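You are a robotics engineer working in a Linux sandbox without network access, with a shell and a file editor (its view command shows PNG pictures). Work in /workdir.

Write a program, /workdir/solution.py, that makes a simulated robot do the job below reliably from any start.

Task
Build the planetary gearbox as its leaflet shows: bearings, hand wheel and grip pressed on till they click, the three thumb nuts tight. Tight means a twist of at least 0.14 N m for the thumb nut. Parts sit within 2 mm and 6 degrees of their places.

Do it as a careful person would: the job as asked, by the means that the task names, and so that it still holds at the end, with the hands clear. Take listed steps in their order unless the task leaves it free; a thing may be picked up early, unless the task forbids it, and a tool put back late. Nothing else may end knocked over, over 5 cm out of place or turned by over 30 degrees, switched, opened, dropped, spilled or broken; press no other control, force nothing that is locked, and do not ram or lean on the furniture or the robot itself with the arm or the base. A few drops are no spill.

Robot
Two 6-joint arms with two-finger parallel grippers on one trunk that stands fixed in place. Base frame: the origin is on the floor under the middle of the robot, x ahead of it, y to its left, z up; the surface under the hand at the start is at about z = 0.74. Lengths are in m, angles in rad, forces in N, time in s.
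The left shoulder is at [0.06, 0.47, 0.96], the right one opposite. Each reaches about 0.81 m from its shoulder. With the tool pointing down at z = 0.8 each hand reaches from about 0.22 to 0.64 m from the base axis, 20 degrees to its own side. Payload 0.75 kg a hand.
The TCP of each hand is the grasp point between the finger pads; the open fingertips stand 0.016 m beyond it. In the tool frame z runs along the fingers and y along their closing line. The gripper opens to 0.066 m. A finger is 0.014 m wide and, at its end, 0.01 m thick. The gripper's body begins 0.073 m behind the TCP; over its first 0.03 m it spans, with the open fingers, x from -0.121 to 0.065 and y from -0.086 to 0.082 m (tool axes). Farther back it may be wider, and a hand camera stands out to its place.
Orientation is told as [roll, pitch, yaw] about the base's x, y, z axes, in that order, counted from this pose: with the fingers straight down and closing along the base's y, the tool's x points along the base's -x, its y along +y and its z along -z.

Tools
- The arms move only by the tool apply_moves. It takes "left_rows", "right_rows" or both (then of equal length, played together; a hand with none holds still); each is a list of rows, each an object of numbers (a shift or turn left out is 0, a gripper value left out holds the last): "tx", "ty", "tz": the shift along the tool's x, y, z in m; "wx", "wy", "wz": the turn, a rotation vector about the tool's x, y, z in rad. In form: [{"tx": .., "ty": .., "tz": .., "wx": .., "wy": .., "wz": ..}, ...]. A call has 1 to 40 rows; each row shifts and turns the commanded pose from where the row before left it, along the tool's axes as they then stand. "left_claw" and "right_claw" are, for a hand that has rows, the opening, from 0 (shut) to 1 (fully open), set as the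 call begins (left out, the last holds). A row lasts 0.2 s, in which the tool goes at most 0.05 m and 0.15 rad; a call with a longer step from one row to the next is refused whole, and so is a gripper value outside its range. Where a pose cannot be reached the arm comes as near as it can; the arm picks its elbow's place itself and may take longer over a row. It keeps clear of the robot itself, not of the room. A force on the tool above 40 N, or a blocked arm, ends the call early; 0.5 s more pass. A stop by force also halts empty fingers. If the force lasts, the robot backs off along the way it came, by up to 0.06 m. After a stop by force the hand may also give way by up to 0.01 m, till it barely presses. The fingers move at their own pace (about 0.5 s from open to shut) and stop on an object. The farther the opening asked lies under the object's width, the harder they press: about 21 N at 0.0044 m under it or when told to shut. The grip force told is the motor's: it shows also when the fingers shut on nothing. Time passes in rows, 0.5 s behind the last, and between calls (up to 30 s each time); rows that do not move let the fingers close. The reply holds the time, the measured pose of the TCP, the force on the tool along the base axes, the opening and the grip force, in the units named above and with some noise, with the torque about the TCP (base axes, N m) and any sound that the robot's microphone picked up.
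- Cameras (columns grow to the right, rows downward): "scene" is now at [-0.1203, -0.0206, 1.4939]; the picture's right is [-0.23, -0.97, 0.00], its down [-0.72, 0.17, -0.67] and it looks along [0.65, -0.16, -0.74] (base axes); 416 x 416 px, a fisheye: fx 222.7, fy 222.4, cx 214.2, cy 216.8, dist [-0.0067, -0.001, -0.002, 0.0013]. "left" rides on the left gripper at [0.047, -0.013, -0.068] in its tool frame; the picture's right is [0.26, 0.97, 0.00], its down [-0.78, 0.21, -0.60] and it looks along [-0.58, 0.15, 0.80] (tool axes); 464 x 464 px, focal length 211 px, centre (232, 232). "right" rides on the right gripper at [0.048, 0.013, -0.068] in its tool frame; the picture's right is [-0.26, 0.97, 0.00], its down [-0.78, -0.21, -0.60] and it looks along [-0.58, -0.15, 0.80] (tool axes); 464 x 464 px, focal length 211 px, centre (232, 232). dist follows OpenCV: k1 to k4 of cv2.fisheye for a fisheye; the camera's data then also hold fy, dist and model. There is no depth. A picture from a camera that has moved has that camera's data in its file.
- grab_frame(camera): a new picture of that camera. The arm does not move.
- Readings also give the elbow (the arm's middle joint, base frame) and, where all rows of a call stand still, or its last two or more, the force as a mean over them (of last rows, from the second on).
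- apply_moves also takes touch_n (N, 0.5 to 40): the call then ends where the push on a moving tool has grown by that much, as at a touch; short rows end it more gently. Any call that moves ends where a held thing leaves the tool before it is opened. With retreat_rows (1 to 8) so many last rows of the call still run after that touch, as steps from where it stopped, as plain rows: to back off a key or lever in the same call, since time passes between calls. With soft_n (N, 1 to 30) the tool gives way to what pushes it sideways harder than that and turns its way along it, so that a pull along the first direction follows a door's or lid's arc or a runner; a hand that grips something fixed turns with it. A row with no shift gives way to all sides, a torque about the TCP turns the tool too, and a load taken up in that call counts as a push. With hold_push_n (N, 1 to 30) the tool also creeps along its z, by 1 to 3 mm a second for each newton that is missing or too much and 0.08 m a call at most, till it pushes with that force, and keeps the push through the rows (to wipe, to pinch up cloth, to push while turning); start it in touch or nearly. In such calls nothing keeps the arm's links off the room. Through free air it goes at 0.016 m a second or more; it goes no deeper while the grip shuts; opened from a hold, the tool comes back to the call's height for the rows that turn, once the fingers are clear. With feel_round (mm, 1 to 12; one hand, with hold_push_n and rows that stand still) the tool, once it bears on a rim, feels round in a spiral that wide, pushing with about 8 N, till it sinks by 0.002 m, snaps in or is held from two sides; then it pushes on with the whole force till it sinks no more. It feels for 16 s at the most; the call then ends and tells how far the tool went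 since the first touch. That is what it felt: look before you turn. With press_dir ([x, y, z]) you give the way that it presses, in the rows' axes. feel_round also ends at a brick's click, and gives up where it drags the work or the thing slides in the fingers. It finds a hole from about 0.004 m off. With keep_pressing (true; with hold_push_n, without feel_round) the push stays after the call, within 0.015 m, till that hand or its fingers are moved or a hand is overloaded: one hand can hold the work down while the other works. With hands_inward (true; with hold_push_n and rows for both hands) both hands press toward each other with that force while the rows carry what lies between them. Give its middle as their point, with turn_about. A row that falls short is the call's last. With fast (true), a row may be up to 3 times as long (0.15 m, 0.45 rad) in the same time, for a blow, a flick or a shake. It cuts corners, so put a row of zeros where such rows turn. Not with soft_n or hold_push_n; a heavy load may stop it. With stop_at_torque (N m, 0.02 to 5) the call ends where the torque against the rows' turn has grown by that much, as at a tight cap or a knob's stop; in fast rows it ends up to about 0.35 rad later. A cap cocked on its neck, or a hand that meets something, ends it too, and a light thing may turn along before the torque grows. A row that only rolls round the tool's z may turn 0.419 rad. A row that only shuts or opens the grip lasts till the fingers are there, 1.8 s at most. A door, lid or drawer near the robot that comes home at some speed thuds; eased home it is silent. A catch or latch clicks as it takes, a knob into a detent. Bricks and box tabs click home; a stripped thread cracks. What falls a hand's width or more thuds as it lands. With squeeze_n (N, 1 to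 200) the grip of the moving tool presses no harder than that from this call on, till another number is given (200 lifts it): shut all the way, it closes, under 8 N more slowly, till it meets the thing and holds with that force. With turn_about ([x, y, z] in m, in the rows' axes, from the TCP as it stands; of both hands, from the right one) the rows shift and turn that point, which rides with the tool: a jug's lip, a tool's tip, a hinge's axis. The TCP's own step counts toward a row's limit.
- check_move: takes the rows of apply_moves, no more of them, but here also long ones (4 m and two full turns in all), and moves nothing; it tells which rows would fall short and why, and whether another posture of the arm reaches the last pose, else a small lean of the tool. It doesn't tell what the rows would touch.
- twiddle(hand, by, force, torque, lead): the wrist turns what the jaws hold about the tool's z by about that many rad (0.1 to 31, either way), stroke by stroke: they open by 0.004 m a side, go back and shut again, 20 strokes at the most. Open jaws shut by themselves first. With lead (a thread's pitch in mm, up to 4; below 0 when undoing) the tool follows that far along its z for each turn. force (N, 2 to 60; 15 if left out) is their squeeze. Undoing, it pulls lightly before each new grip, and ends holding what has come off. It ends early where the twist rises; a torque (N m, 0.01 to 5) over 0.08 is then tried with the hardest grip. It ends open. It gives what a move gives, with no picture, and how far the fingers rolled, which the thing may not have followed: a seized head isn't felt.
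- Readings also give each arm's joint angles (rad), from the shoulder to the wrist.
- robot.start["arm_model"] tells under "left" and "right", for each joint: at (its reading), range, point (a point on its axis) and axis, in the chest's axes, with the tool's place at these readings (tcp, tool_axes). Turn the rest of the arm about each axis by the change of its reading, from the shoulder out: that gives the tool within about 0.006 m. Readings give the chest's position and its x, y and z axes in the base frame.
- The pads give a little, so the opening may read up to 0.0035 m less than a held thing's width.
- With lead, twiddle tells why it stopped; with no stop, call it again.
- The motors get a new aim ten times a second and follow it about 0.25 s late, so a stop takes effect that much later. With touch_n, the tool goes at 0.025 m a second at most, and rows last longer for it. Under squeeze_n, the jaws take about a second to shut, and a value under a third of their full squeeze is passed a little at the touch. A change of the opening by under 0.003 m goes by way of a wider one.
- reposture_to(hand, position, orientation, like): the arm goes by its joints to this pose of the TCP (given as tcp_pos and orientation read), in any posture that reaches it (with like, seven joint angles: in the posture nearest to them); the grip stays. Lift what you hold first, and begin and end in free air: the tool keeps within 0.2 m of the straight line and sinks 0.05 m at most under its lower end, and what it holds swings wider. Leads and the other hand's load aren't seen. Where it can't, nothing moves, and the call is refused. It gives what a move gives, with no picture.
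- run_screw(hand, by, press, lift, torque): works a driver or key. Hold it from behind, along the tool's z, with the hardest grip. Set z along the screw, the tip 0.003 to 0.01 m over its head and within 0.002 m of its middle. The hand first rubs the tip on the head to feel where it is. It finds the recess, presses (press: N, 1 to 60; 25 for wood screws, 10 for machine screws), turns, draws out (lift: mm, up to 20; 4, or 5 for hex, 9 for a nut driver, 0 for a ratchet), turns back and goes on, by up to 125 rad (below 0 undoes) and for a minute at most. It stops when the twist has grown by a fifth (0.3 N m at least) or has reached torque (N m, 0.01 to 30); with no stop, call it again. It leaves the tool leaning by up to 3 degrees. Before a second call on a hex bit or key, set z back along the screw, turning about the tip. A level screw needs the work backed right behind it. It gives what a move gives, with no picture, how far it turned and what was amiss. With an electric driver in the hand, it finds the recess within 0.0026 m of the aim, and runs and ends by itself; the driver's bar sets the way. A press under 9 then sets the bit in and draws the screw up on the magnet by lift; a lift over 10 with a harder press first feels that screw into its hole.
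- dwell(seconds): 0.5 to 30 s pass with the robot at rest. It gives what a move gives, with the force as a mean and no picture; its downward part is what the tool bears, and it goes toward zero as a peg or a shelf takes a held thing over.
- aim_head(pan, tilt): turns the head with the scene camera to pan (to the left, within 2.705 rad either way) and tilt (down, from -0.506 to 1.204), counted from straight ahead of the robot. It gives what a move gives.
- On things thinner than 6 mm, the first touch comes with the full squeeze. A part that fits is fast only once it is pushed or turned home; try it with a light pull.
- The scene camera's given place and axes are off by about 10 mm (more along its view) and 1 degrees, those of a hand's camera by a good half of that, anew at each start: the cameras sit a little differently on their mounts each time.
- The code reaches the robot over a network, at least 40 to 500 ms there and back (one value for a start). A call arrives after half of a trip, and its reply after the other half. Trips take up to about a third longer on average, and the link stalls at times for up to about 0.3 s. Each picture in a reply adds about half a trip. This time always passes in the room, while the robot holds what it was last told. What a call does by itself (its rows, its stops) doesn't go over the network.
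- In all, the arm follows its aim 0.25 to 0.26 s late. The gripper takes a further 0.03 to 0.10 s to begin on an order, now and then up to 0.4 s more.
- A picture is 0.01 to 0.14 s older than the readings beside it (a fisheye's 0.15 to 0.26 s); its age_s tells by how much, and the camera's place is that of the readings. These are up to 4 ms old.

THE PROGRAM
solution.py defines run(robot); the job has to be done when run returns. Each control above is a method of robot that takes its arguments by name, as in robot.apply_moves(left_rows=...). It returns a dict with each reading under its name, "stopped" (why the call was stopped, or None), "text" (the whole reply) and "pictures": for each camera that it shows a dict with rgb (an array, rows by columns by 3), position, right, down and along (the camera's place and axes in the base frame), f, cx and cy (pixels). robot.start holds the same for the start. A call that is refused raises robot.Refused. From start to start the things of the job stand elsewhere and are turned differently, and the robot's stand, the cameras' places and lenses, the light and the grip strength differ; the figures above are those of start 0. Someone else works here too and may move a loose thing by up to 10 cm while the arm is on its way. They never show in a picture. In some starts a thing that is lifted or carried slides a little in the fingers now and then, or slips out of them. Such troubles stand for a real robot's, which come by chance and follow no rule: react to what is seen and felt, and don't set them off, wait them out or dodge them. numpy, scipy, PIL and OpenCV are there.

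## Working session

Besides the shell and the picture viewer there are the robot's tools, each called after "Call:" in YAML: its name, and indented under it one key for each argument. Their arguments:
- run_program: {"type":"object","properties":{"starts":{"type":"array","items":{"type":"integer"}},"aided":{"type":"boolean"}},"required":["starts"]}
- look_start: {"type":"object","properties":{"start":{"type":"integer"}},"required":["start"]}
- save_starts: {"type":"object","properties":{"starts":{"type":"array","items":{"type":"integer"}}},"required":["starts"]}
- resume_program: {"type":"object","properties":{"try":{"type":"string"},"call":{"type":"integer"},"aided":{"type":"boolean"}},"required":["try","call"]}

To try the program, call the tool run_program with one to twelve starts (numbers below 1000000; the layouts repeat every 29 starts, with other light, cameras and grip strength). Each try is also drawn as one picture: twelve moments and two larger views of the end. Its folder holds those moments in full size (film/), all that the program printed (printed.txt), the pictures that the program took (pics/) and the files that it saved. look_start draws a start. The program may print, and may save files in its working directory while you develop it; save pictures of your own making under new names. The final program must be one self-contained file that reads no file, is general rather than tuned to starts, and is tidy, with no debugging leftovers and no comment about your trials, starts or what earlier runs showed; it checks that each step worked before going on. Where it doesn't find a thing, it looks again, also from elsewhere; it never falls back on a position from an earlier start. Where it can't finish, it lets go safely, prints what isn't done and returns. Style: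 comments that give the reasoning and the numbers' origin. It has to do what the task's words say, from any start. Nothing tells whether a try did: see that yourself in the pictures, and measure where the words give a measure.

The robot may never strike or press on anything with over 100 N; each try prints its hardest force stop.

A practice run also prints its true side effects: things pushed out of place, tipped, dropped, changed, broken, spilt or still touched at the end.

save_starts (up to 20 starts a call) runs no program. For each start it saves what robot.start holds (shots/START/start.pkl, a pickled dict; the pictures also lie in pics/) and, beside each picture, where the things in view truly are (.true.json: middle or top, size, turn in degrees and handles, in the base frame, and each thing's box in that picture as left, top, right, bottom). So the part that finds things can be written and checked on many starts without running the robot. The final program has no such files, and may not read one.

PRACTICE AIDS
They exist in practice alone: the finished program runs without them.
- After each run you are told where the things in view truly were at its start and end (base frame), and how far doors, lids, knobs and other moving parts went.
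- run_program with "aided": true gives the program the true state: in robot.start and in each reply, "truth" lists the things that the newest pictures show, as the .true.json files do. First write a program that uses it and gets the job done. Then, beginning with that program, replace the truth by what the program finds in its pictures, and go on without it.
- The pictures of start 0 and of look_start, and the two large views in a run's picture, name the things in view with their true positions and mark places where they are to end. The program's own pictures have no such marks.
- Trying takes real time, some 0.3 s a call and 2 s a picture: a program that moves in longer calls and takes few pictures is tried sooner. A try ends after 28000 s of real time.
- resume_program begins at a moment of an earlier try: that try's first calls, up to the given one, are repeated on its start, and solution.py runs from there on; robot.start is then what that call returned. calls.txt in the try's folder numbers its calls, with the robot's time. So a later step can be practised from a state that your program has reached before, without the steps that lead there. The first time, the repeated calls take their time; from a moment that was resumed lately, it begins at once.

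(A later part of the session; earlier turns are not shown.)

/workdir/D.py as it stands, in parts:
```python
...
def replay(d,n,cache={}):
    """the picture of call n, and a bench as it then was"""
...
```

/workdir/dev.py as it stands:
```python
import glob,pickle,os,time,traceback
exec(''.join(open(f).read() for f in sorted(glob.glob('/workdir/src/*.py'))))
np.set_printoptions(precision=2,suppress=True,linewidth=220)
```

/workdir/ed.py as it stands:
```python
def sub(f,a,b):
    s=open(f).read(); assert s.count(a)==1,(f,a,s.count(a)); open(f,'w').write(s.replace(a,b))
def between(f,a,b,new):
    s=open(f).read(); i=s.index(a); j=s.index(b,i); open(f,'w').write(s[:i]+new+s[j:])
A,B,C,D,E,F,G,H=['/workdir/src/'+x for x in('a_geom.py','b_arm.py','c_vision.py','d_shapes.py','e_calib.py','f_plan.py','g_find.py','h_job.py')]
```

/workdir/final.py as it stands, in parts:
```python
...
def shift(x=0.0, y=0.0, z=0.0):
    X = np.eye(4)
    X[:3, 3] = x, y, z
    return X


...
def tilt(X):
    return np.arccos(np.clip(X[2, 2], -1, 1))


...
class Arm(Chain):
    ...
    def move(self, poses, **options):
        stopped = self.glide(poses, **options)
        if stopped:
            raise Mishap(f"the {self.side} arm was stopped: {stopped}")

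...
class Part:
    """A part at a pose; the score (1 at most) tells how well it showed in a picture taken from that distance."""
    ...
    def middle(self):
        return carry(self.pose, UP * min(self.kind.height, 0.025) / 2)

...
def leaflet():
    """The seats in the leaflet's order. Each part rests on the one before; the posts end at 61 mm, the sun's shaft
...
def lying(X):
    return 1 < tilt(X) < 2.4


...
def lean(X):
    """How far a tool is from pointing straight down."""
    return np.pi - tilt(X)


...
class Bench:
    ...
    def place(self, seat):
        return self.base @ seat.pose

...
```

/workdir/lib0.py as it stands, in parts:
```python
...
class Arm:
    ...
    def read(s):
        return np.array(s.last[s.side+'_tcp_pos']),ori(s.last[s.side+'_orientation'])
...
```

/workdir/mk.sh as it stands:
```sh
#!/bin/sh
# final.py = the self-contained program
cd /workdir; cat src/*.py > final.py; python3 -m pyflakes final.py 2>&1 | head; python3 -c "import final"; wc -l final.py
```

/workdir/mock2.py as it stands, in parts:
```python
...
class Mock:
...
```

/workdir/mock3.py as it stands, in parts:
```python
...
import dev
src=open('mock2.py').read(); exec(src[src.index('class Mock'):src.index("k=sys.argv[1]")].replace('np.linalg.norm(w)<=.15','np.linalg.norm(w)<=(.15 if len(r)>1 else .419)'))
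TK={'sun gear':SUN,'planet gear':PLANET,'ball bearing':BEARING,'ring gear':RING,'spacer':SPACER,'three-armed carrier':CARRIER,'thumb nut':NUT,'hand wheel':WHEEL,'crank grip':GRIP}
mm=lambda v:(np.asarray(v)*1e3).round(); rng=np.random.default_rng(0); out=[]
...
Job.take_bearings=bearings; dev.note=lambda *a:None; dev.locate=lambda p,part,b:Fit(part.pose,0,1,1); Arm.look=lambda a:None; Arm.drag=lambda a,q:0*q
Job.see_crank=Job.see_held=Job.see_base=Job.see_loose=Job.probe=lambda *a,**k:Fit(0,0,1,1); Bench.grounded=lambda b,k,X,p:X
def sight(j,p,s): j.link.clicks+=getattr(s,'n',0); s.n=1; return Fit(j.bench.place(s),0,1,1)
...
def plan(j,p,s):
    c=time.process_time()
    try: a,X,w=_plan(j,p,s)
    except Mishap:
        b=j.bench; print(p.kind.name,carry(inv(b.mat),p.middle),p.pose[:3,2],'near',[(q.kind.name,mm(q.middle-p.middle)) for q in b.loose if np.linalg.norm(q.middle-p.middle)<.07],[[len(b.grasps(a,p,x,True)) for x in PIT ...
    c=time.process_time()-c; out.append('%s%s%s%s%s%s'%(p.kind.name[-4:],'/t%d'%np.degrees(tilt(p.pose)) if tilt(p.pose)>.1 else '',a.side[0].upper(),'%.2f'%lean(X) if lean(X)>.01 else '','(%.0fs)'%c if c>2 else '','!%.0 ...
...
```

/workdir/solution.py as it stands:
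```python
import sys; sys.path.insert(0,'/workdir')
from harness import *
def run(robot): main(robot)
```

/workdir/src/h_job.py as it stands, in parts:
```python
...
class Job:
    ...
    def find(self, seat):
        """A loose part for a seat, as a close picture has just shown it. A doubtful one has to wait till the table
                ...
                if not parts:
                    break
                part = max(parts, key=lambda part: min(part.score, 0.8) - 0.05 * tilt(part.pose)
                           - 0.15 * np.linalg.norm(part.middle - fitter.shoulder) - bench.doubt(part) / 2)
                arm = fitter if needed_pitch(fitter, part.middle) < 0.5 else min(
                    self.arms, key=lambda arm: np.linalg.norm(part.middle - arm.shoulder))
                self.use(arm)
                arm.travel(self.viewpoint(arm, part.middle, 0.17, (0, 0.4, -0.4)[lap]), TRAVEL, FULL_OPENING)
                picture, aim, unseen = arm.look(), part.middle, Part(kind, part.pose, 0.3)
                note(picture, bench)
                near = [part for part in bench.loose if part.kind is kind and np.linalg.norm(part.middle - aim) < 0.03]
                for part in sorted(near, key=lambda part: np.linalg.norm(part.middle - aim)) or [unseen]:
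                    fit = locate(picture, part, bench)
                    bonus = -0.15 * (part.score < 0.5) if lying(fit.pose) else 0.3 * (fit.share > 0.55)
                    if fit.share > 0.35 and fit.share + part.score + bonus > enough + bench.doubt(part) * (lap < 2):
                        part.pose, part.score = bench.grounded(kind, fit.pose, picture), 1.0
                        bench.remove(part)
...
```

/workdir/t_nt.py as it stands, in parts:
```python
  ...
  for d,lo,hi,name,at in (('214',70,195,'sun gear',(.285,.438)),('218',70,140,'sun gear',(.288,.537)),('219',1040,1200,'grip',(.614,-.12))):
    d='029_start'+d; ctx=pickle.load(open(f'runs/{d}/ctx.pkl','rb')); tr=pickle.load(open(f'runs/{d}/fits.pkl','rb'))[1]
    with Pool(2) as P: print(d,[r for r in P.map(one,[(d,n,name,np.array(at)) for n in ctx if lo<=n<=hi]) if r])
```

```bash
cd /workdir && cat > t_fd.py <<'EOF'
from D import *
import dev
src=open('mock2.py').read(); exec(src[src.index('class Mock'):src.index("k=sys.argv[1]")])
k='11'
for d,n,si,at in (('214',73,0,None),('218',73,0,None),('219',1051,-1,(.614,-.12)),('219',1047,-1,(.41,-.29)),('219',1402,-1,(.294,.244)),('214',194,0,(.67,.015))):
    p,b,C,F,T=replay('029_start'+d,n); j=Job(Mock('11')); j.bench=b; b.clutter[:]=False; s=leaflet()[si]
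    if at: b.loose=[q for q in b.loose if q.kind is not s.kind or np.hypot(*(q.middle[:2]-at))<.03]
    if d=='219': b.pegs=[np.array([.411,y,.75]) for y in (-.122,-.178,-.234,-.289)]
    b.fitted=leaflet()[:len(b.fitted)]
    Arm.look=lambda a:p; Arm.travel=lambda *a:None; laps=[]
    keep=list(b.loose)
    def search(j,lap): laps.append(lap); j.searches+=1; b.mirages=[]; b.loose=list(keep)
    Job.search=search
    try:
        part=j.find(s); print(d,n,'found',mm(part.middle),round(np.degrees(tilt(part.pose))),'laps',laps,end=' ')
        a,X,w=j.plan(part,s); print(a.side,round(lean(X),2))
    except (GiveUp,Mishap) as e: print(d,n,e,laps)
EOF
python3 t_fd.py 2>&1 | tail; cat > /tmp/x.py <<'EOF'
Job.see_crank=dev.__dict__['_crank']
def sight(j,p,s): j.link.clicks+=getattr(s,'n',0); s.n=1; return Fit(j.bench.place(s),np.eye(6)*1e5,1,1)
Job.sight=sight; _pr=Arm.press
def pr(a,f,*x,**k):
    a.link.clicks+=f>19; out.append('press%d'%f*(f>17)); return _pr(a,f,*x,**k)
Arm.press=pr; _lo=Arm.lower
def lo(a,h):
    r=_lo(a,h)
    if sys._getframe(1).f_code.co_name=='grasp' and lying(sys._getframe(1).f_locals['part'].pose) and 'left' not in sys._getframe(1).f_locals: a.move([shift(.003)@a.tool]); out.append('drifted')
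    return r
Arm.lower=lo
EOF
sed -i 's/^Job.see_crank=Job.see_held/dev._crank=Job.see_crank; Job.see_crank=Job.see_held/' mock3.py; X="$(cat /tmp/x.py)" SEED=1 timeout 300 python3 mock3.py 17 2>&1 | tail -8
```

```text
Traceback (most recent call last):
  File "/workdir/t_fd.py", line 6, in <module>
    p,b,C,F,T=replay('029_start'+d,n); j=Job(Mock('11')); j.bench=b; b.clutter[:]=False; s=leaflet()[si]
                                             ~~~~^^^^^^
  File "<string>", line 5, in __init__
NameError: name 'json' is not defined. Did you forget to import 'json'?
17 t1131 cpu69 draw-20,35 gearR0.40(3s) gearR0.40 gearR0.05(4s)>0.37,-0.03 t0 gearL0.05 ringR0.40(3s) ringR0.30(4s) ringR(4s)>0.37,-0.03 t0 ringL0.05 acerL0.50>0.55,0.33 t0 acerR0.30(4s) acerR0.50(3s) rierR0.60(3s)>0.40,-0.10 t0 rierL0.30(6s) ringR0.40(5s) N0.00/1.29 N0.00/0.78  nutL0.50>0.55,0.33 t0 N0.00/1.16 acer/t90L0.60(8s) drifted>0.54,0.36 t89 acer/t89L0.85(4s) drifted>0.47,0.19 t9 press18 gripL0.40 press18
```

```bash
cd /workdir && sed -i 's/^import dev$/import dev,json/' t_fd.py && python3 t_fd.py 2>&1 | tail -8; sed -i 's/j.link.clicks+=getattr(s,.n.,0)/j.link.clicks+=getattr(s,"n",0)*(not j.held)/' /tmp/x.py;  X="$(cat /tmp/x.py)" SEED=2 timeout 300 python3 mock3.py 3 2>&1 | tail -3; cat src/a_geom.py | sed -n 1,30p
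```

```text
214 73 found [288.1 437.3 763.4] 22 laps [] left 0.0
218 73 found [289.5 536.6 763.8] 0 laps [] left 0.0
219 1051 found [ 617.  -119.6  752.6] 0 laps [] right 0.4
219 1047 found [ 620.9 -116.4  751.7] 0 laps [] right 0.4
219 1402 found [293.9 253.8 755.4] 90 laps [] left 0.8
214 194 found [676.    4.3 758.8] 106 laps [1] 214 194 no hand can get at this sun gear [1]
3 t981 cpu26 draw-20,35 gear/t19L gearR0.20 gear/t15R gear/t21R0.30 ringR0.20 ringR0.20 acerR0.20 acerR0.20 rierL0.50 ringR0.10 N0.00/1.04 N0.00/1.43 N0.00/1.08 acer/t90R0.85(5s) drifted>0.31,-0.04 t9 acerL0.05 press18 gripR0.40 press18 press20
"""Builds the planetary gearbox, part by part in the leaflet's order.

The parts fit with less than a millimetre of play, while the arms' readings are off by many millimetres and degrees.
So everything is measured with the hand cameras, by fitting the parts' known shapes to the edges in a picture:

1. Pictures of the base from many postures calibrate each arm and its camera.
2. The loose parts are found by colour, and each is looked at closely just before it is taken.
3. Over its seat, the held part and the base are fitted in one picture, so that the arm's errors cancel.
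4. Before the next part is fetched, the last must be seen or felt at its height, heard to click, or take the twist.

Whatever goes amiss raises a Mishap, after which the hand is emptied and the step is begun again from a fresh look.
Lengths are in m and angles in rad unless marked otherwise.
"""
from itertools import product

import cv2
import numpy as np
from scipy.optimize import least_squares
from scipy.spatial.transform import Rotation

MM = 0.001
UP = np.array([0.0, 0.0, 1.0])


# ---------------------------------------------------------------- poses (4 x 4 matrices)

def shift(x=0.0, y=0.0, z=0.0):
    X = np.eye(4)
    X[:3, 3] = x, y, z
    return X
```

```bash
cd /workdir && cat >> t_fd.py <<'EOF'
EOF
python3 - <<'EOF'
s=open('/workdir/t_fd.py').read().replace("k='11'\n","k='11'\n_l=dev.locate\ndef l(p,part,b):\n    f=_l(p,part,b); print('   ',mm(part.middle),'sc%.2f sh%.2f t%.0f'%(part.score,f.share,np.degrees(tilt(f.pose))),'sup%.1f'%f.support,'axial %.2f'%(1e3/np.sqrt(1e-9+f.pose[:3,2]@f.information[3:,3:]@f.pose[:3,2]))); return f\ndev.locate=l\n").replace("(('214',73,0,None),('218',73,0,None),('219',1051,-1,(.614,-.12)),('219',1047,-1,(.41,-.29)),","(")
exec(s)
EOF
```

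```text
    [296.  237.5 760.5] sc0.57 sh0.78 t90 sup25.8 axial 0.08
219 1402 found [293.9 253.8 755.4] 90 laps [] left 0.8
    [687.9  -5.5 760.3] sc0.39 sh1.00 t106 sup18.8 axial 18232.43
    [687.9  -5.5 760.3] sc0.39 sh1.00 t106 sup18.8 axial 18232.43
214 194 found [676.    4.3 758.8] 106 laps [1] 214 194 no hand can get at this sun gear [1]
```

```bash
cd /workdir && python3 - <<'EOF'
from ed import *
sub(H,"Part(kind, part.pose, 0.3)","Part(kind, part.pose, 0.2)")
EOF
awk 'length>120' src/*.py; sh mk.sh 2>&1 | tail -1; rm -rf /tmp/src_030; cp -r src /tmp/src_030; cp final.py solution.py; grep -n "open(\|pickle\|print(" solution.py; python3 - <<'EOF'
import ast,builtins
t=ast.parse(open('/workdir/solution.py').read())
defs={n.name for n in ast.walk(t) if isinstance(n,(ast.FunctionDef,ast.ClassDef))}
used={n.id for n in ast.walk(t) if isinstance(n,ast.Name) and isinstance(n.ctx,ast.Load)}|{n.attr for n in ast.walk(t) if isinstance(n,ast.Attribute)}
stored={n.id for n in ast.walk(t) if isinstance(n,ast.Name) and isinstance(n.ctx,ast.Store)}|{a.arg for n in ast.walk(t) if isinstance(n,ast.arguments) for a in n.args+n.kwonlyargs+[x for x in(n.vararg,n.kwarg) if x]}
print('unused defs',defs-used,'unused names',stored-used)
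print('undefined',{n.id for n in ast.walk(t) if isinstance(n,ast.Name)}-stored-defs-set(dir(builtins)))
EOF
```

```text
2260 final.py
1643:                print(mishap)
1649:            print(mishap)
2198:                    print(mishap)
2226:                print(mishap)
2239:                print(mishap)
2258:        print(f"Stopped: {trouble}. Not fitted:", ", ".join(left.kind.name for left in seats[len(job.bench.fitted):]))
unused defs {'run'} unused names {'_'}
undefined {'np', 'Rotation', 'cv2', 'mishap', 'refusal', 'trouble', 'product', 'least_squares'}
```

Call:
run_program:
  starts: [224,225,226,227,228,229,230,231,232,233,234,235]

```text
start 224: the program ran to its end; ended at 2509 s after 1464 calls; force stops 0; side effects: none; picture: runs/030_start224/film.png
truly, at the start (base frame, m): gearbox base middle [0.485, 0.155, 0.778], turned -90.0 degrees; sun gear middle [0.482, 0.498, 0.782], turned 149.0 degrees; planet gear middle [0.435, 0.015, 0.755], turned -90.0 degrees; planet gear middle [0.608, -0.243, 0.747], turned 96.0 degrees; planet gear middle [0.444, -0.19, 0.755], turned -23.0 degrees; ring gear middle [0.615, 0.409, 0.755], turned -2.0 degrees; three-armed carrier middle [0.628, 0.275, 0.753], turned 178.0 degrees; spacer middle [0.665, -0.092, 0.756], turned -92.0 degrees; spacer middle [0.526, 0.299, 0.756], turned 40.0 degrees; spacer middle [0.661, -0.127, 0.756], turned -39.0 degrees; spacer middle [0.376, -0.211, 0.747], turned 152.0 degrees; ball bearing middle [0.51, 0.03, 0.758], turned -90.0 degrees; ball bearing middle [0.51, -0.026, 0.758], turned -90.0 degrees; ball bearing middle [0.51, -0.082, 0.758], turned -90.0 degrees; ball bearing middle [0.51, -0.138, 0.758], turned -90.0 degrees; thumb nut middle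 [0.718, 0.237, 0.747], turned 177.0 degrees
truly, at the end (base frame, m): gearbox base middle [0.486, 0.155, 0.778], turned -91.0 degrees; sun gear middle [0.486, 0.155, 0.794], turned 157.0 degrees; planet gear middle [0.466, 0.123, 0.767], turned 30.0 degrees; planet gear middle [0.468, 0.188, 0.767], turned -41.0 degrees; ring gear middle [0.486, 0.155, 0.767], turned -51.0 degrees; three-armed carrier middle [0.481, 0.147, 0.796], turned 149.0 degrees; spacer middle [0.466, 0.123, 0.783], turned -137.0 degrees; ball bearing middle [0.466, 0.123, 0.772], turned -173.0 degrees; ball bearing middle [0.468, 0.188, 0.772], turned -11.0 degrees; thumb nut middle [0.467, 0.188, 0.808], turned -23.0 degrees; thumb nut middle [0.466, 0.123, 0.809], turned -18.0 degrees; thumb nut middle [0.523, 0.154, 0.809], turned -79.0 degrees; hand wheel middle [0.486, 0.155, 0.83], turned 159.0 degrees; crank grip middle [0.469, 0.161, 0.842], turned 160.0 degrees; gearbox kit board middle [0.541, 0.155, 0.749], turned -90.0 degrees
the ball bearing has turned in the fingers
the ball bearing no longer shows as it was held

start 225: the program ran to its end; ended at 2319 s after 1344 calls; force stops 0; side effects: none; picture: runs/030_start225/film.png
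truly, at the start (base frame, m): gearbox base middle [0.435, 0.105, 0.778], turned -90.0 degrees; sun gear middle [0.564, 0.19, 0.782], turned 5.0 degrees; planet gear middle [0.398, -0.027, 0.755], turned -36.0 degrees; planet gear middle [0.345, -0.187, 0.755], turned -160.0 degrees; planet gear middle [0.482, -0.263, 0.751], turned -27.0 degrees; ring gear middle [0.572, 0.305, 0.755], turned -90.0 degrees; three-armed carrier middle [0.605, -0.085, 0.753], turned 156.0 degrees; spacer middle [0.67, 0.146, 0.748], turned 122.0 degrees; spacer middle [0.317, 0.041, 0.748], turned -63.0 degrees; spacer middle [0.37, -0.261, 0.748], turned 128.0 degrees; spacer middle [0.521, -0.096, 0.756], turned -71.0 degrees; ball bearing middle [0.46, -0.02, 0.758], turned -90.0 degrees; ball bearing middle [0.46, -0.076, 0.758], turned -90.0 degrees; ball bearing middle [0.46, -0.132, 0.758], turned -90.0 degrees; ball bearing middle [0.46, -0.188, 0.758], turned -90.0 degrees; thumb nut middle [0.337, 0.405, 0.755], turned -168.0 degrees
truly, at the end (base frame, m): gearbox base middle [0.433, 0.105, 0.778], turned -91.0 degrees; sun gear middle [0.434, 0.105, 0.794], turned -16.0 degrees; planet gear middle [0.471, 0.104, 0.767], turned -11.0 degrees; planet gear middle [0.415, 0.138, 0.767], turned 156.0 degrees; planet gear middle [0.414, 0.073, 0.767], turned 132.0 degrees; ring gear middle [0.434, 0.106, 0.767], turned -121.0 degrees; three-armed carrier middle [0.428, 0.097, 0.796], turned 149.0 degrees; spacer middle [0.414, 0.073, 0.783], turned 35.0 degrees; spacer middle [0.415, 0.138, 0.783], turned -102.0 degrees; spacer middle [0.433, 0.105, 0.81], turned 7.0 degrees; ball bearing middle [0.471, 0.104, 0.772], turned -71.0 degrees; ball bearing middle [0.416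, 0.138, 0.772], turned -113.0 degrees; ball bearing middle [0.414, 0.073, 0.772], turned -134.0 degrees; ball bearing middle [0.433, 0.105, 0.799], turned 178.0 degrees; thumb nut middle [0.414, 0.073, 0.809], turned -128.0 degrees; thumb nut middle [0.471, 0.104, 0.809], turned -55.0 degrees
the ball bearing has turned in the fingers
Stopped: no grip was found. Not fitted: grip

start 226: the program ran to its end; ended at 1740 s after 1157 calls; force stops 0; side effects: none; picture: runs/030_start226/film.png
truly, at the start (base frame, m): gearbox base middle [0.379, 0.022, 0.778], turned -90.0 degrees; sun gear middle [0.461, 0.34, 0.782], turned 177.0 degrees; planet gear middle [0.279, -0.137, 0.755], turned -8.0 degrees; planet gear middle [0.47, -0.34, 0.752], turned 13.0 degrees; planet gear middle [0.317, -0.334, 0.753], turned -104.0 degrees; ring gear middle [0.518, 0.221, 0.755], turned -90.0 degrees; three-armed carrier middle [0.515, -0.011, 0.753], turned -87.0 degrees; spacer middle [0.566, 0.131, 0.756], turned 7.0 degrees; spacer middle [0.295, -0.19, 0.756], turned 90.0 degrees; spacer middle [0.611, -0.183, 0.748], turned 150.0 degrees; spacer middle [0.551, -0.197, 0.756], turned -63.0 degrees; ball bearing middle [0.404, -0.104, 0.758], turned -90.0 degrees; ball bearing middle [0.403, -0.16, 0.758], turned -90.0 degrees; ball bearing middle [0.403, -0.216, 0.758], turned -90.0 degrees; ball bearing middle [0.402, -0.271, 0.758], turned -90.0 degrees; thumb nut middle [0.398, 0.185, 0.755], turned 25.0 degrees
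truly, at the end (base frame, m): gearbox base middle [0.377, 0.023, 0.778], turned -92.0 degrees; sun gear middle [0.377, 0.023, 0.794], turned -168.0 degrees; planet gear middle [0.414, 0.022, 0.767], turned -78.0 degrees; planet gear middle [0.36, 0.057, 0.767], turned 18.0 degrees; ring gear middle [0.377, 0.024, 0.767], turned -168.0 degrees; three-armed carrier middle [0.386, 0.023, 0.796], turned -92.0 degrees; spacer middle [0.414, 0.022, 0.783], turned 2.0 degrees; spacer middle [0.359, 0.057, 0.783], turned 88.0 degrees; ball bearing middle [0.359, 0.057, 0.772], turned -130.0 degrees; ball bearing middle [0.414, 0.022, 0.772], turned -140.0 degrees; thumb nut middle [0.414, 0.022, 0.808], turned 65.0 degrees; thumb nut middle [0.359, 0.057, 0.809], turned 22.0 degrees; hand wheel middle [0.377, 0.023, 0.83], turned -173.0 degrees; crank grip middle [0.359, 0.021, 0.842], turned 142.0 degrees

start 227: the program ran to its end; ended at 1705 s after 1190 calls; force stops 0; side effects: none; picture: runs/030_start227/film.png
truly, at the start (base frame, m): gearbox base middle [0.4, 0.003, 0.778], turned -91.0 degrees; sun gear middle [0.437, 0.338, 0.782], turned -68.0 degrees; planet gear middle [0.566, -0.282, 0.755], turned 95.0 degrees; planet gear middle [0.597, -0.12, 0.755], turned 102.0 degrees; planet gear middle [0.486, -0.324, 0.755], turned -10.0 degrees; ring gear middle [0.541, 0.2, 0.755], turned -91.0 degrees; three-armed carrier middle [0.568, 0.036, 0.753], turned 111.0 degrees; spacer middle [0.261, -0.036, 0.748], turned 11.0 degrees; spacer middle [0.519, -0.254, 0.756], turned 139.0 degrees; spacer middle [0.529, -0.182, 0.756], turned 157.0 degrees; spacer middle [0.307, -0.335, 0.756], turned 145.0 degrees; ball bearing middle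 [0.423, -0.123, 0.758], turned -91.0 degrees; ball bearing middle [0.422, -0.179, 0.758], turned -91.0 degrees; ball bearing middle [0.421, -0.235, 0.758], turned -91.0 degrees; ball bearing middle [0.42, -0.291, 0.758], turned -91.0 degrees; thumb nut middle [0.51, -0.073, 0.755], turned -121.0 degrees
truly, at the end (base frame, m): gearbox base middle [0.383, 0.034, 0.778], turned -89.0 degrees; sun gear middle [0.383, 0.034, 0.794], turned -122.0 degrees; planet gear middle [0.364, 0.066, 0.767], turned 170.0 degrees; planet gear middle [0.364, 0.001, 0.767], turned 146.0 degrees; planet gear middle [0.42, 0.034, 0.767], turned 4.0 degrees; ring gear middle [0.383, 0.035, 0.767], turned -131.0 degrees; three-armed carrier middle [0.378, 0.042, 0.796], turned 31.0 degrees; spacer middle [0.364, 0.001, 0.783], turned 160.0 degrees; ball bearing middle [0.42, 0.034, 0.772], turned -86.0 degrees; ball bearing middle [0.364, 0.066, 0.772], turned -51.0 degrees; ball bearing middle [0.364, 0.001, 0.772], turned -65.0 degrees; thumb nut middle [0.364, 0.001, 0.809], turned -6.0 degrees; thumb nut middle [0.364, 0.066, 0.809], turned -55.0 degrees; thumb nut middle [0.42, 0.034, 0.809], turned -115.0 degrees; hand wheel middle [0.383, 0.034, 0.83], turned -119.0 degrees; crank grip middle [0.374, 0.018, 0.842], turned 168.0 degrees
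the spacer is no longer where it was
the carrier would not go on

start 228: the program ran to its end; ended at 1672 s after 1142 calls; force stops 0; side effects: none; picture: runs/030_start228/film.png
truly, at the start (base frame, m): gearbox base middle [0.387, 0.21, 0.778], turned 6.0 degrees; sun gear middle [0.315, 0.469, 0.782], turned -71.0 degrees; planet gear middle [0.288, 0.081, 0.753], turned 143.0 degrees; planet gear middle [0.304, -0.214, 0.747], turned -16.0 degrees; planet gear middle [0.521, 0.018, 0.755], turned -21.0 degrees; ring gear middle [0.543, 0.442, 0.755], turned -2.0 degrees; three-armed carrier middle [0.55, 0.222, 0.753], turned -89.0 degrees; spacer middle [0.528, 0.139, 0.756], turned 114.0 degrees; spacer middle [0.424, -0.19, 0.748], turned -161.0 degrees; spacer middle [0.355, -0.208, 0.748], turned -175.0 degrees; spacer middle [0.381, 0.075, 0.756], turned 46.0 degrees; ball bearing middle [0.424, 0.093, 0.758], turned -89.0 degrees; ball bearing middle [0.425, 0.037, 0.758], turned -89.0 degrees; ball bearing middle [0.427, -0.019, 0.758], turned -89.0 degrees; ball bearing middle [0.428, -0.074, 0.758], turned -89.0 degrees; thumb nut middle [0.263, 0.231, 0.747], turned 58.0 degrees
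truly, at the end (base frame, m): gearbox base middle [0.38, 0.212, 0.778], turned 3.0 degrees; sun gear middle [0.38, 0.212, 0.794], turned -91.0 degrees; planet gear middle [0.348, 0.192, 0.767], turned -14.0 degrees; planet gear middle [0.379, 0.25, 0.767], turned -37.0 degrees; ring gear middle [0.38, 0.212, 0.767], turned -91.0 degrees; three-armed carrier middle [0.389, 0.208, 0.796], turned -117.0 degrees; spacer middle [0.378, 0.249, 0.783], turned 23.0 degrees; spacer middle [0.349, 0.192, 0.783], turned 148.0 degrees; ball bearing middle [0.378, 0.25, 0.772], turned -131.0 degrees; ball bearing middle [0.348, 0.192, 0.772], turned -101.0 degrees; thumb nut middle [0.348, 0.192, 0.809], turned 145.0 degrees; thumb nut middle [0.378, 0.25, 0.808], turned -135.0 degrees; thumb nut middle [0.413, 0.195, 0.809], turned -121.0 degrees; hand wheel middle [0.38, 0.212, 0.83], turned 92.0 degrees; crank grip middle [0.38, 0.23, 0.842], turned -117.0 degrees; gearbox kit board middle [0.451, 0.22, 0.749], turned -89.0 degrees

start 229: the program ran to its end; ended at 1904 s after 1070 calls; force stops 0; side effects: none; picture: runs/030_start229/film.png
truly, at the start (base frame, m): gearbox base middle [0.378, 0.072, 0.778], turned 7.0 degrees; sun gear middle [0.55, 0.155, 0.782], turned -24.0 degrees; planet gear middle [0.362, -0.083, 0.755], turned 43.0 degrees; planet gear middle [0.406, -0.35, 0.747], turned 31.0 degrees; planet gear middle [0.496, -0.286, 0.752], turned 146.0 degrees; ring gear middle [0.553, 0.376, 0.755], turned 129.0 degrees; three-armed carrier middle [0.556, -0.167, 0.753], turned 98.0 degrees; spacer middle [0.559, 0.013, 0.756], turned -112.0 degrees; spacer middle [0.615, 0.12, 0.756], turned -147.0 degrees; spacer middle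 [0.499, -0.039, 0.756], turned 54.0 degrees; spacer middle [0.298, -0.195, 0.756], turned -90.0 degrees; ball bearing middle [0.424, -0.047, 0.758], turned -92.0 degrees; ball bearing middle [0.422, -0.103, 0.758], turned -92.0 degrees; ball bearing middle [0.42, -0.159, 0.758], turned -92.0 degrees; ball bearing middle [0.419, -0.215, 0.758], turned -92.0 degrees; thumb nut middle [0.327, 0.229, 0.755], turned 115.0 degrees
truly, at the end (base frame, m): gearbox base middle [0.378, 0.072, 0.778], turned 7.0 degrees; sun gear middle [0.378, 0.072, 0.794], turned -18.0 degrees; planet gear middle [0.348, 0.05, 0.767], turned 21.0 degrees; planet gear middle [0.374, 0.109, 0.767], turned -99.0 degrees; ring gear middle [0.378, 0.072, 0.767], turned 67.0 degrees; three-armed carrier middle [0.371, 0.066, 0.796], turned 127.0 degrees; spacer middle [0.348, 0.05, 0.783], turned 31.0 degrees; ball bearing middle [0.374, 0.109, 0.772], turned -114.0 degrees; ball bearing middle [0.348, 0.049, 0.772], turned -124.0 degrees; thumb nut middle [0.413, 0.057, 0.809], turned -180.0 degrees; thumb nut middle [0.348, 0.049, 0.808], turned 128.0 degrees; thumb nut middle [0.374, 0.109, 0.808], turned -87.0 degrees; hand wheel middle [0.378, 0.072, 0.83], turned -18.0 degrees; crank grip middle [0.395, 0.066, 0.842], turned -112.0 degrees
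the carrier is no longer where it was

start 230: the program ran to its end; ended at 1905 s after 1130 calls; force stops 0; side effects: none; picture: runs/030_start230/film.png
truly, at the start (base frame, m): gearbox base middle [0.395, 0.088, 0.778], turned -92.0 degrees; sun gear middle [0.423, 0.27, 0.782], turned 19.0 degrees; planet gear middle [0.32, -0.264, 0.754], turned 5.0 degrees; planet gear middle [0.521, 0.149, 0.755], turned -140.0 degrees; planet gear middle [0.512, -0.21, 0.755], turned 144.0 degrees; ring gear middle [0.539, 0.283, 0.755], turned -92.0 degrees; three-armed carrier middle [0.542, 0.036, 0.753], turned -125.0 degrees; spacer middle [0.576, 0.154, 0.756], turned 138.0 degrees; spacer middle [0.575, -0.224, 0.756], turned -102.0 degrees; spacer middle [0.419, -0.378, 0.748], turned -54.0 degrees; spacer middle [0.569, -0.086, 0.756], turned -147.0 degrees; ball bearing middle [0.415, -0.038, 0.758], turned -92.0 degrees; ball bearing middle [0.413, -0.094, 0.758], turned -92.0 degrees; ball bearing middle [0.411, -0.15, 0.758], turned -92.0 degrees; ball bearing middle [0.409, -0.206, 0.758], turned -92.0 degrees; thumb nut middle [0.304, 0.245, 0.755], turned 101.0 degrees
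truly, at the end (base frame, m): gearbox base middle [0.396, 0.088, 0.778], turned -92.0 degrees; sun gear middle [0.396, 0.088, 0.794], turned 12.0 degrees; planet gear middle [0.378, 0.122, 0.767], turned 127.0 degrees; planet gear middle [0.433, 0.087, 0.767], turned -161.0 degrees; planet gear middle [0.375, 0.057, 0.767], turned 173.0 degrees; ring gear middle [0.396, 0.089, 0.767], turned -132.0 degrees; three-armed carrier middle [0.391, 0.097, 0.796], turned 28.0 degrees; spacer middle [0.376, 0.057, 0.783], turned 139.0 degrees; ball bearing middle [0.376, 0.057, 0.772], turned -95.0 degrees; ball bearing middle [0.378, 0.122, 0.772], turned -125.0 degrees; thumb nut middle [0.433, 0.087, 0.809], turned -127.0 degrees; thumb nut middle [0.376, 0.057, 0.809], turned -88.0 degrees; thumb nut middle [0.378, 0.122, 0.809], turned 172.0 degrees; hand wheel middle [0.396, 0.088, 0.83], turned -170.0 degrees; crank grip middle [0.378, 0.085, 0.842], turned -41.0 degrees

start 231: the program ran to its end; ended at 1745 s after 1177 calls; force stops 1, the hardest at 40 N; side effects: none; picture: runs/030_start231/film.png
truly, at the start (base frame, m): gearbox base middle [0.346, -0.012, 0.778], turned 97.0 degrees; sun gear middle [0.265, 0.128, 0.778], turned -171.0 degrees; planet gear middle [0.415, -0.409, 0.747], turned -52.0 degrees; planet gear middle [0.526, -0.182, 0.755], turned 14.0 degrees; planet gear middle [0.333, -0.188, 0.755], turned -50.0 degrees; ring gear middle [0.554, 0.226, 0.755], turned -6.0 degrees; three-armed carrier middle [0.55, 0.042, 0.753], turned -129.0 degrees; spacer middle [0.615, -0.098, 0.747], turned 85.0 degrees; spacer middle [0.46, 0.051, 0.756], turned 105.0 degrees; spacer middle [0.302, -0.29, 0.756], turned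 125.0 degrees; ball bearing middle [0.41, -0.12, 0.758], turned -90.0 degrees; ball bearing middle [0.41, -0.176, 0.758], turned -90.0 degrees; ball bearing middle [0.41, -0.232, 0.758], turned -90.0 degrees; ball bearing middle [0.41, -0.288, 0.758], turned -90.0 degrees; thumb nut middle [0.407, 0.347, 0.755], turned 121.0 degrees; thumb nut middle [0.327, 0.268, 0.755], turned -53.0 degrees
truly, at the end (base frame, m): gearbox base middle [0.343, -0.006, 0.778], turned 101.0 degrees; sun gear middle [0.343, -0.006, 0.794], turned -76.0 degrees; planet gear middle [0.306, -0.013, 0.767], turned -24.0 degrees; planet gear middle [0.356, 0.03, 0.767], turned -47.0 degrees; ring gear middle [0.343, -0.006, 0.767], turned -101.0 degrees; three-armed carrier middle [0.35, -0.013, 0.796], turned -139.0 degrees; spacer middle [0.307, -0.013, 0.783], turned 97.0 degrees; spacer middle [0.356, 0.03, 0.783], turned -125.0 degrees; ball bearing middle [0.355, 0.03, 0.772], turned -75.0 degrees; ball bearing middle [0.306, -0.013, 0.772], turned -57.0 degrees; thumb nut middle [0.355, 0.03, 0.808], turned 110.0 degrees; thumb nut middle [0.368, -0.034, 0.809], turned 10.0 degrees; thumb nut middle [0.306, -0.013, 0.809], turned 101.0 degrees; hand wheel middle [0.343, -0.006, 0.83], turned -170.0 degrees; crank grip middle [0.326, -0.009, 0.842], turned -158.0 degrees
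the planet gear does not show between the fingers

start 232: the program ran to its end; ended at 1918 s after 1234 calls; force stops 0; side effects: none; picture: runs/030_start232/film.png
truly, at the start (base frame, m): gearbox base middle [0.337, 0.11, 0.778], turned -1.0 degrees; sun gear middle [0.359, 0.411, 0.782], turned -165.0 degrees; planet gear middle [0.498, -0.356, 0.747], turned -103.0 degrees; planet gear middle [0.317, -0.112, 0.755], turned 61.0 degrees; planet gear middle [0.32, -0.041, 0.755], turned 6.0 degrees; ring gear middle [0.488, 0.398, 0.755], turned 21.0 degrees; three-armed carrier middle [0.536, 0.051, 0.753], turned 113.0 degrees; spacer middle [0.395, 0.252, 0.756], turned 24.0 degrees; spacer middle [0.494, -0.198, 0.756], turned 85.0 degrees; spacer middle [0.532, -0.127, 0.756], turned -100.0 degrees; spacer middle [0.439, -0.023, 0.756], turned 71.0 degrees; ball bearing middle [0.405, -0.034, 0.758], turned -89.0 degrees; ball bearing middle [0.405, -0.09, 0.758], turned -89.0 degrees; ball bearing middle [0.406, -0.146, 0.758], turned -89.0 degrees; ball bearing middle [0.407, -0.202, 0.758], turned -89.0 degrees; thumb nut middle [0.442, 0.256, 0.755], turned 124.0 degrees
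truly, at the end (base frame, m): gearbox base middle [0.333, 0.113, 0.778], turned -4.0 degrees; sun gear middle [0.333, 0.113, 0.794], turned -163.0 degrees; planet gear middle [0.299, 0.096, 0.767], turned -99.0 degrees; planet gear middle [0.336, 0.15, 0.767], turned 22.0 degrees; ring gear middle [0.333, 0.113, 0.767], turned -84.0 degrees; three-armed carrier middle [0.324, 0.109, 0.796], turned 116.0 degrees; spacer middle [0.335, 0.15, 0.783], turned -34.0 degrees; spacer middle [0.299, 0.097, 0.783], turned 23.0 degrees; ball bearing middle [0.299, 0.097, 0.772], turned -109.0 degrees; ball bearing middle [0.335, 0.15, 0.772], turned -138.0 degrees; thumb nut middle [0.299, 0.096, 0.809], turned -110.0 degrees; thumb nut middle [0.364, 0.092, 0.809], turned -8.0 degrees; thumb nut middle [0.335, 0.15, 0.809], turned -21.0 degrees; hand wheel middle [0.333, 0.113, 0.83], turned -156.0 degrees; crank grip middle [0.316, 0.105, 0.842], turned -132.0 degrees; gearbox kit board middle [0.434, 0.091, 0.749], turned -89.0 degrees
the spacer is no longer where it was

start 233: the program ran to its end; ended at 1693 s after 1028 calls; force stops 0; side effects: none; picture: runs/030_start233/film.png
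truly, at the start (base frame, m): gearbox base middle [0.348, 0.022, 0.778], turned 83.0 degrees; sun gear middle [0.312, 0.276, 0.782], turned -4.0 degrees; planet gear middle [0.284, -0.167, 0.755], turned -148.0 degrees; planet gear middle [0.448, -0.361, 0.751], turned -63.0 degrees; planet gear middle [0.373, -0.351, 0.753], turned 96.0 degrees; ring gear middle [0.532, 0.245, 0.755], turned -157.0 degrees; three-armed carrier middle [0.514, -0.093, 0.753], turned 78.0 degrees; spacer middle [0.349, -0.252, 0.756], turned 152.0 degrees; spacer middle [0.555, 0.068, 0.756], turned -107.0 degrees; spacer middle [0.339, -0.188, 0.756], turned -73.0 degrees; spacer middle [0.514, -0.361, 0.748], turned 99.0 degrees; ball bearing middle [0.41, -0.12, 0.758], turned -90.0 degrees; ball bearing middle [0.41, -0.176, 0.758], turned -90.0 degrees; ball bearing middle [0.41, -0.232, 0.758], turned -90.0 degrees; ball bearing middle [0.41, -0.288, 0.758], turned -90.0 degrees; thumb nut middle [0.548, 0.008, 0.755], turned 84.0 degrees
truly, at the end (base frame, m): gearbox base middle [0.348, 0.024, 0.778], turned 83.0 degrees; sun gear middle [0.349, 0.024, 0.794], turned 37.0 degrees; planet gear middle [0.371, 0.054, 0.767], turned 163.0 degrees; planet gear middle [0.311, 0.029, 0.767], turned 162.0 degrees; ring gear middle [0.348, 0.024, 0.767], turned -148.0 degrees; three-armed carrier middle [0.352, 0.016, 0.796], turned -157.0 degrees; spacer middle [0.312, 0.029, 0.783], turned -161.0 degrees; spacer middle [0.371, 0.053, 0.783], turned -104.0 degrees; ball bearing middle [0.311, 0.029, 0.772], turned -26.0 degrees; ball bearing middle [0.371, 0.054, 0.772], turned -109.0 degrees; thumb nut middle [0.363, -0.011, 0.809], turned 176.0 degrees; thumb nut middle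 [0.371, 0.054, 0.809], turned -67.0 degrees; thumb nut middle [0.311, 0.029, 0.809], turned 16.0 degrees; hand wheel middle [0.349, 0.024, 0.83], turned -148.0 degrees; crank grip middle [0.333, 0.015, 0.842], turned -162.0 degrees

start 234: the program ran to its end; ended at 2055 s after 1149 calls; force stops 3, the hardest at 40 N; side effects: none; picture: runs/030_start234/film.png
truly, at the start (base frame, m): gearbox base middle [0.402, 0.216, 0.778], turned -91.0 degrees; sun gear middle [0.281, 0.272, 0.778], turned -81.0 degrees; planet gear middle [0.561, 0.279, 0.755], turned 13.0 degrees; planet gear middle [0.376, -0.051, 0.755], turned 92.0 degrees; planet gear middle [0.479, -0.162, 0.747], turned 165.0 degrees; ring gear middle [0.544, 0.413, 0.755], turned -91.0 degrees; three-armed carrier middle [0.578, -0.085, 0.753], turned -60.0 degrees; spacer middle [0.355, 0.316, 0.756], turned -168.0 degrees; spacer middle [0.261, 0.008, 0.748], turned -133.0 degrees; spacer middle [0.528, 0.139, 0.756], turned 151.0 degrees; spacer middle [0.322, 0.082, 0.756], turned 110.0 degrees; ball bearing middle [0.424, 0.091, 0.758], turned -91.0 degrees; ball bearing middle [0.423, 0.035, 0.758], turned -91.0 degrees; ball bearing middle [0.421, -0.021, 0.758], turned -91.0 degrees; ball bearing middle [0.42, -0.077, 0.758], turned -91.0 degrees; thumb nut middle [0.547, 0.52, 0.755], turned -7.0 degrees
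truly, at the end (base frame, m): gearbox base middle [0.402, 0.216, 0.778], turned -92.0 degrees; sun gear middle [0.402, 0.216, 0.794], turned -116.0 degrees; planet gear middle [0.384, 0.249, 0.767], turned 113.0 degrees; planet gear middle [0.382, 0.184, 0.767], turned 112.0 degrees; ring gear middle [0.402, 0.217, 0.767], turned -135.0 degrees; three-armed carrier middle [0.398, 0.224, 0.796], turned 28.0 degrees; spacer middle [0.384, 0.249, 0.783], turned 163.0 degrees; spacer middle [0.383, 0.184, 0.783], turned 96.0 degrees; ball bearing middle [0.384, 0.249, 0.772], turned -84.0 degrees; ball bearing middle [0.382, 0.184, 0.772], turned -119.0 degrees; thumb nut middle [0.383, 0.184, 0.809], turned -28.0 degrees; thumb nut middle [0.384, 0.249, 0.808], turned 12.0 degrees; thumb nut middle [0.44, 0.215, 0.808], turned -168.0 degrees; hand wheel middle [0.402, 0.216, 0.83], turned 150.0 degrees; crank grip middle [0.387, 0.225, 0.842], turned 81.0 degrees; gearbox kit board middle [0.457, 0.215, 0.749], turned -91.0 degrees

start 235: the program ran to its end; ended at 1654 s after 1124 calls; force stops 0; side effects: none; picture: runs/030_start235/film.png
truly, at the start (base frame, m): gearbox base middle [0.385, 0.005, 0.778], turned -90.0 degrees; sun gear middle [0.264, 0.121, 0.778], turned 146.0 degrees; planet gear middle [0.555, -0.35, 0.754], turned -109.0 degrees; planet gear middle [0.279, -0.356, 0.752], turned -171.0 degrees; planet gear middle [0.498, -0.221, 0.755], turned 77.0 degrees; ring gear middle [0.552, 0.245, 0.755], turned -100.0 degrees; three-armed carrier middle [0.553, 0.049, 0.753], turned -103.0 degrees; spacer middle [0.556, -0.221, 0.756], turned -93.0 degrees; spacer middle [0.553, -0.29, 0.756], turned -75.0 degrees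; spacer middle [0.478, -0.156, 0.756], turned -96.0 degrees; spacer middle [0.263, -0.292, 0.747], turned 93.0 degrees; ball bearing middle [0.41, -0.12, 0.758], turned -90.0 degrees; ball bearing middle [0.41, -0.176, 0.758], turned -90.0 degrees; ball bearing middle [0.41, -0.232, 0.758], turned -90.0 degrees; ball bearing middle [0.41, -0.288, 0.758], turned -90.0 degrees; thumb nut middle [0.373, 0.333, 0.755], turned -158.0 degrees
truly, at the end (base frame, m): gearbox base middle [0.367, 0.037, 0.778], turned -88.0 degrees; sun gear middle [0.367, 0.037, 0.794], turned -106.0 degrees; planet gear middle [0.349, 0.004, 0.767], turned 11.0 degrees; planet gear middle [0.348, 0.069, 0.767], turned -12.0 degrees; planet gear middle [0.405, 0.038, 0.767], turned 84.0 degrees; ring gear middle [0.367, 0.037, 0.767], turned -120.0 degrees; three-armed carrier middle [0.377, 0.037, 0.796], turned -88.0 degrees; spacer middle [0.349, 0.004, 0.783], turned -134.0 degrees; ball bearing middle [0.405, 0.038, 0.772], turned -109.0 degrees; ball bearing middle [0.347, 0.069, 0.772], turned -73.0 degrees; ball bearing middle [0.349, 0.004, 0.772], turned -99.0 degrees; thumb nut middle [0.405, 0.038, 0.809], turned -65.0 degrees; thumb nut middle [0.349, 0.004, 0.809], turned 136.0 degrees; thumb nut middle [0.347, 0.069, 0.808], turned -83.0 degrees; hand wheel middle [0.367, 0.037, 0.83], turned 71.0 degrees; crank grip middle [0.373, 0.054, 0.842], turned -121.0 degrees
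```

```bash
cd /workdir && cmp solution.py final.py && ls runs/030_start225 && head -5 runs/030_start225/calls.txt && ls runs/030_start225/pics | wc -l && ls runs/030_start225/pics | tail -4 && ls runs/030_start225/film && cat runs/030_start225/printed.txt
```

```text
calls.txt
film
film.png
pics
printed.txt
solution.py
1 2.9 s apply_moves
2 4.0 s reposture_to
3 5.0 s apply_moves
4 7.4 s apply_moves
5 8.4 s reposture_to
642
990_left.json
990_left.png
998_left.json
998_left.png
00_0s.png
01_51s.png
02_134s.png
03_211s.png
04_337s.png
05_519s.png
06_847s.png
07_1047s.png
08_1289s.png
09_1587s.png
10_1957s.png
11_2319s.png
the ball bearing has turned in the fingers
Stopped: no grip was found. Not fitted: grip
```

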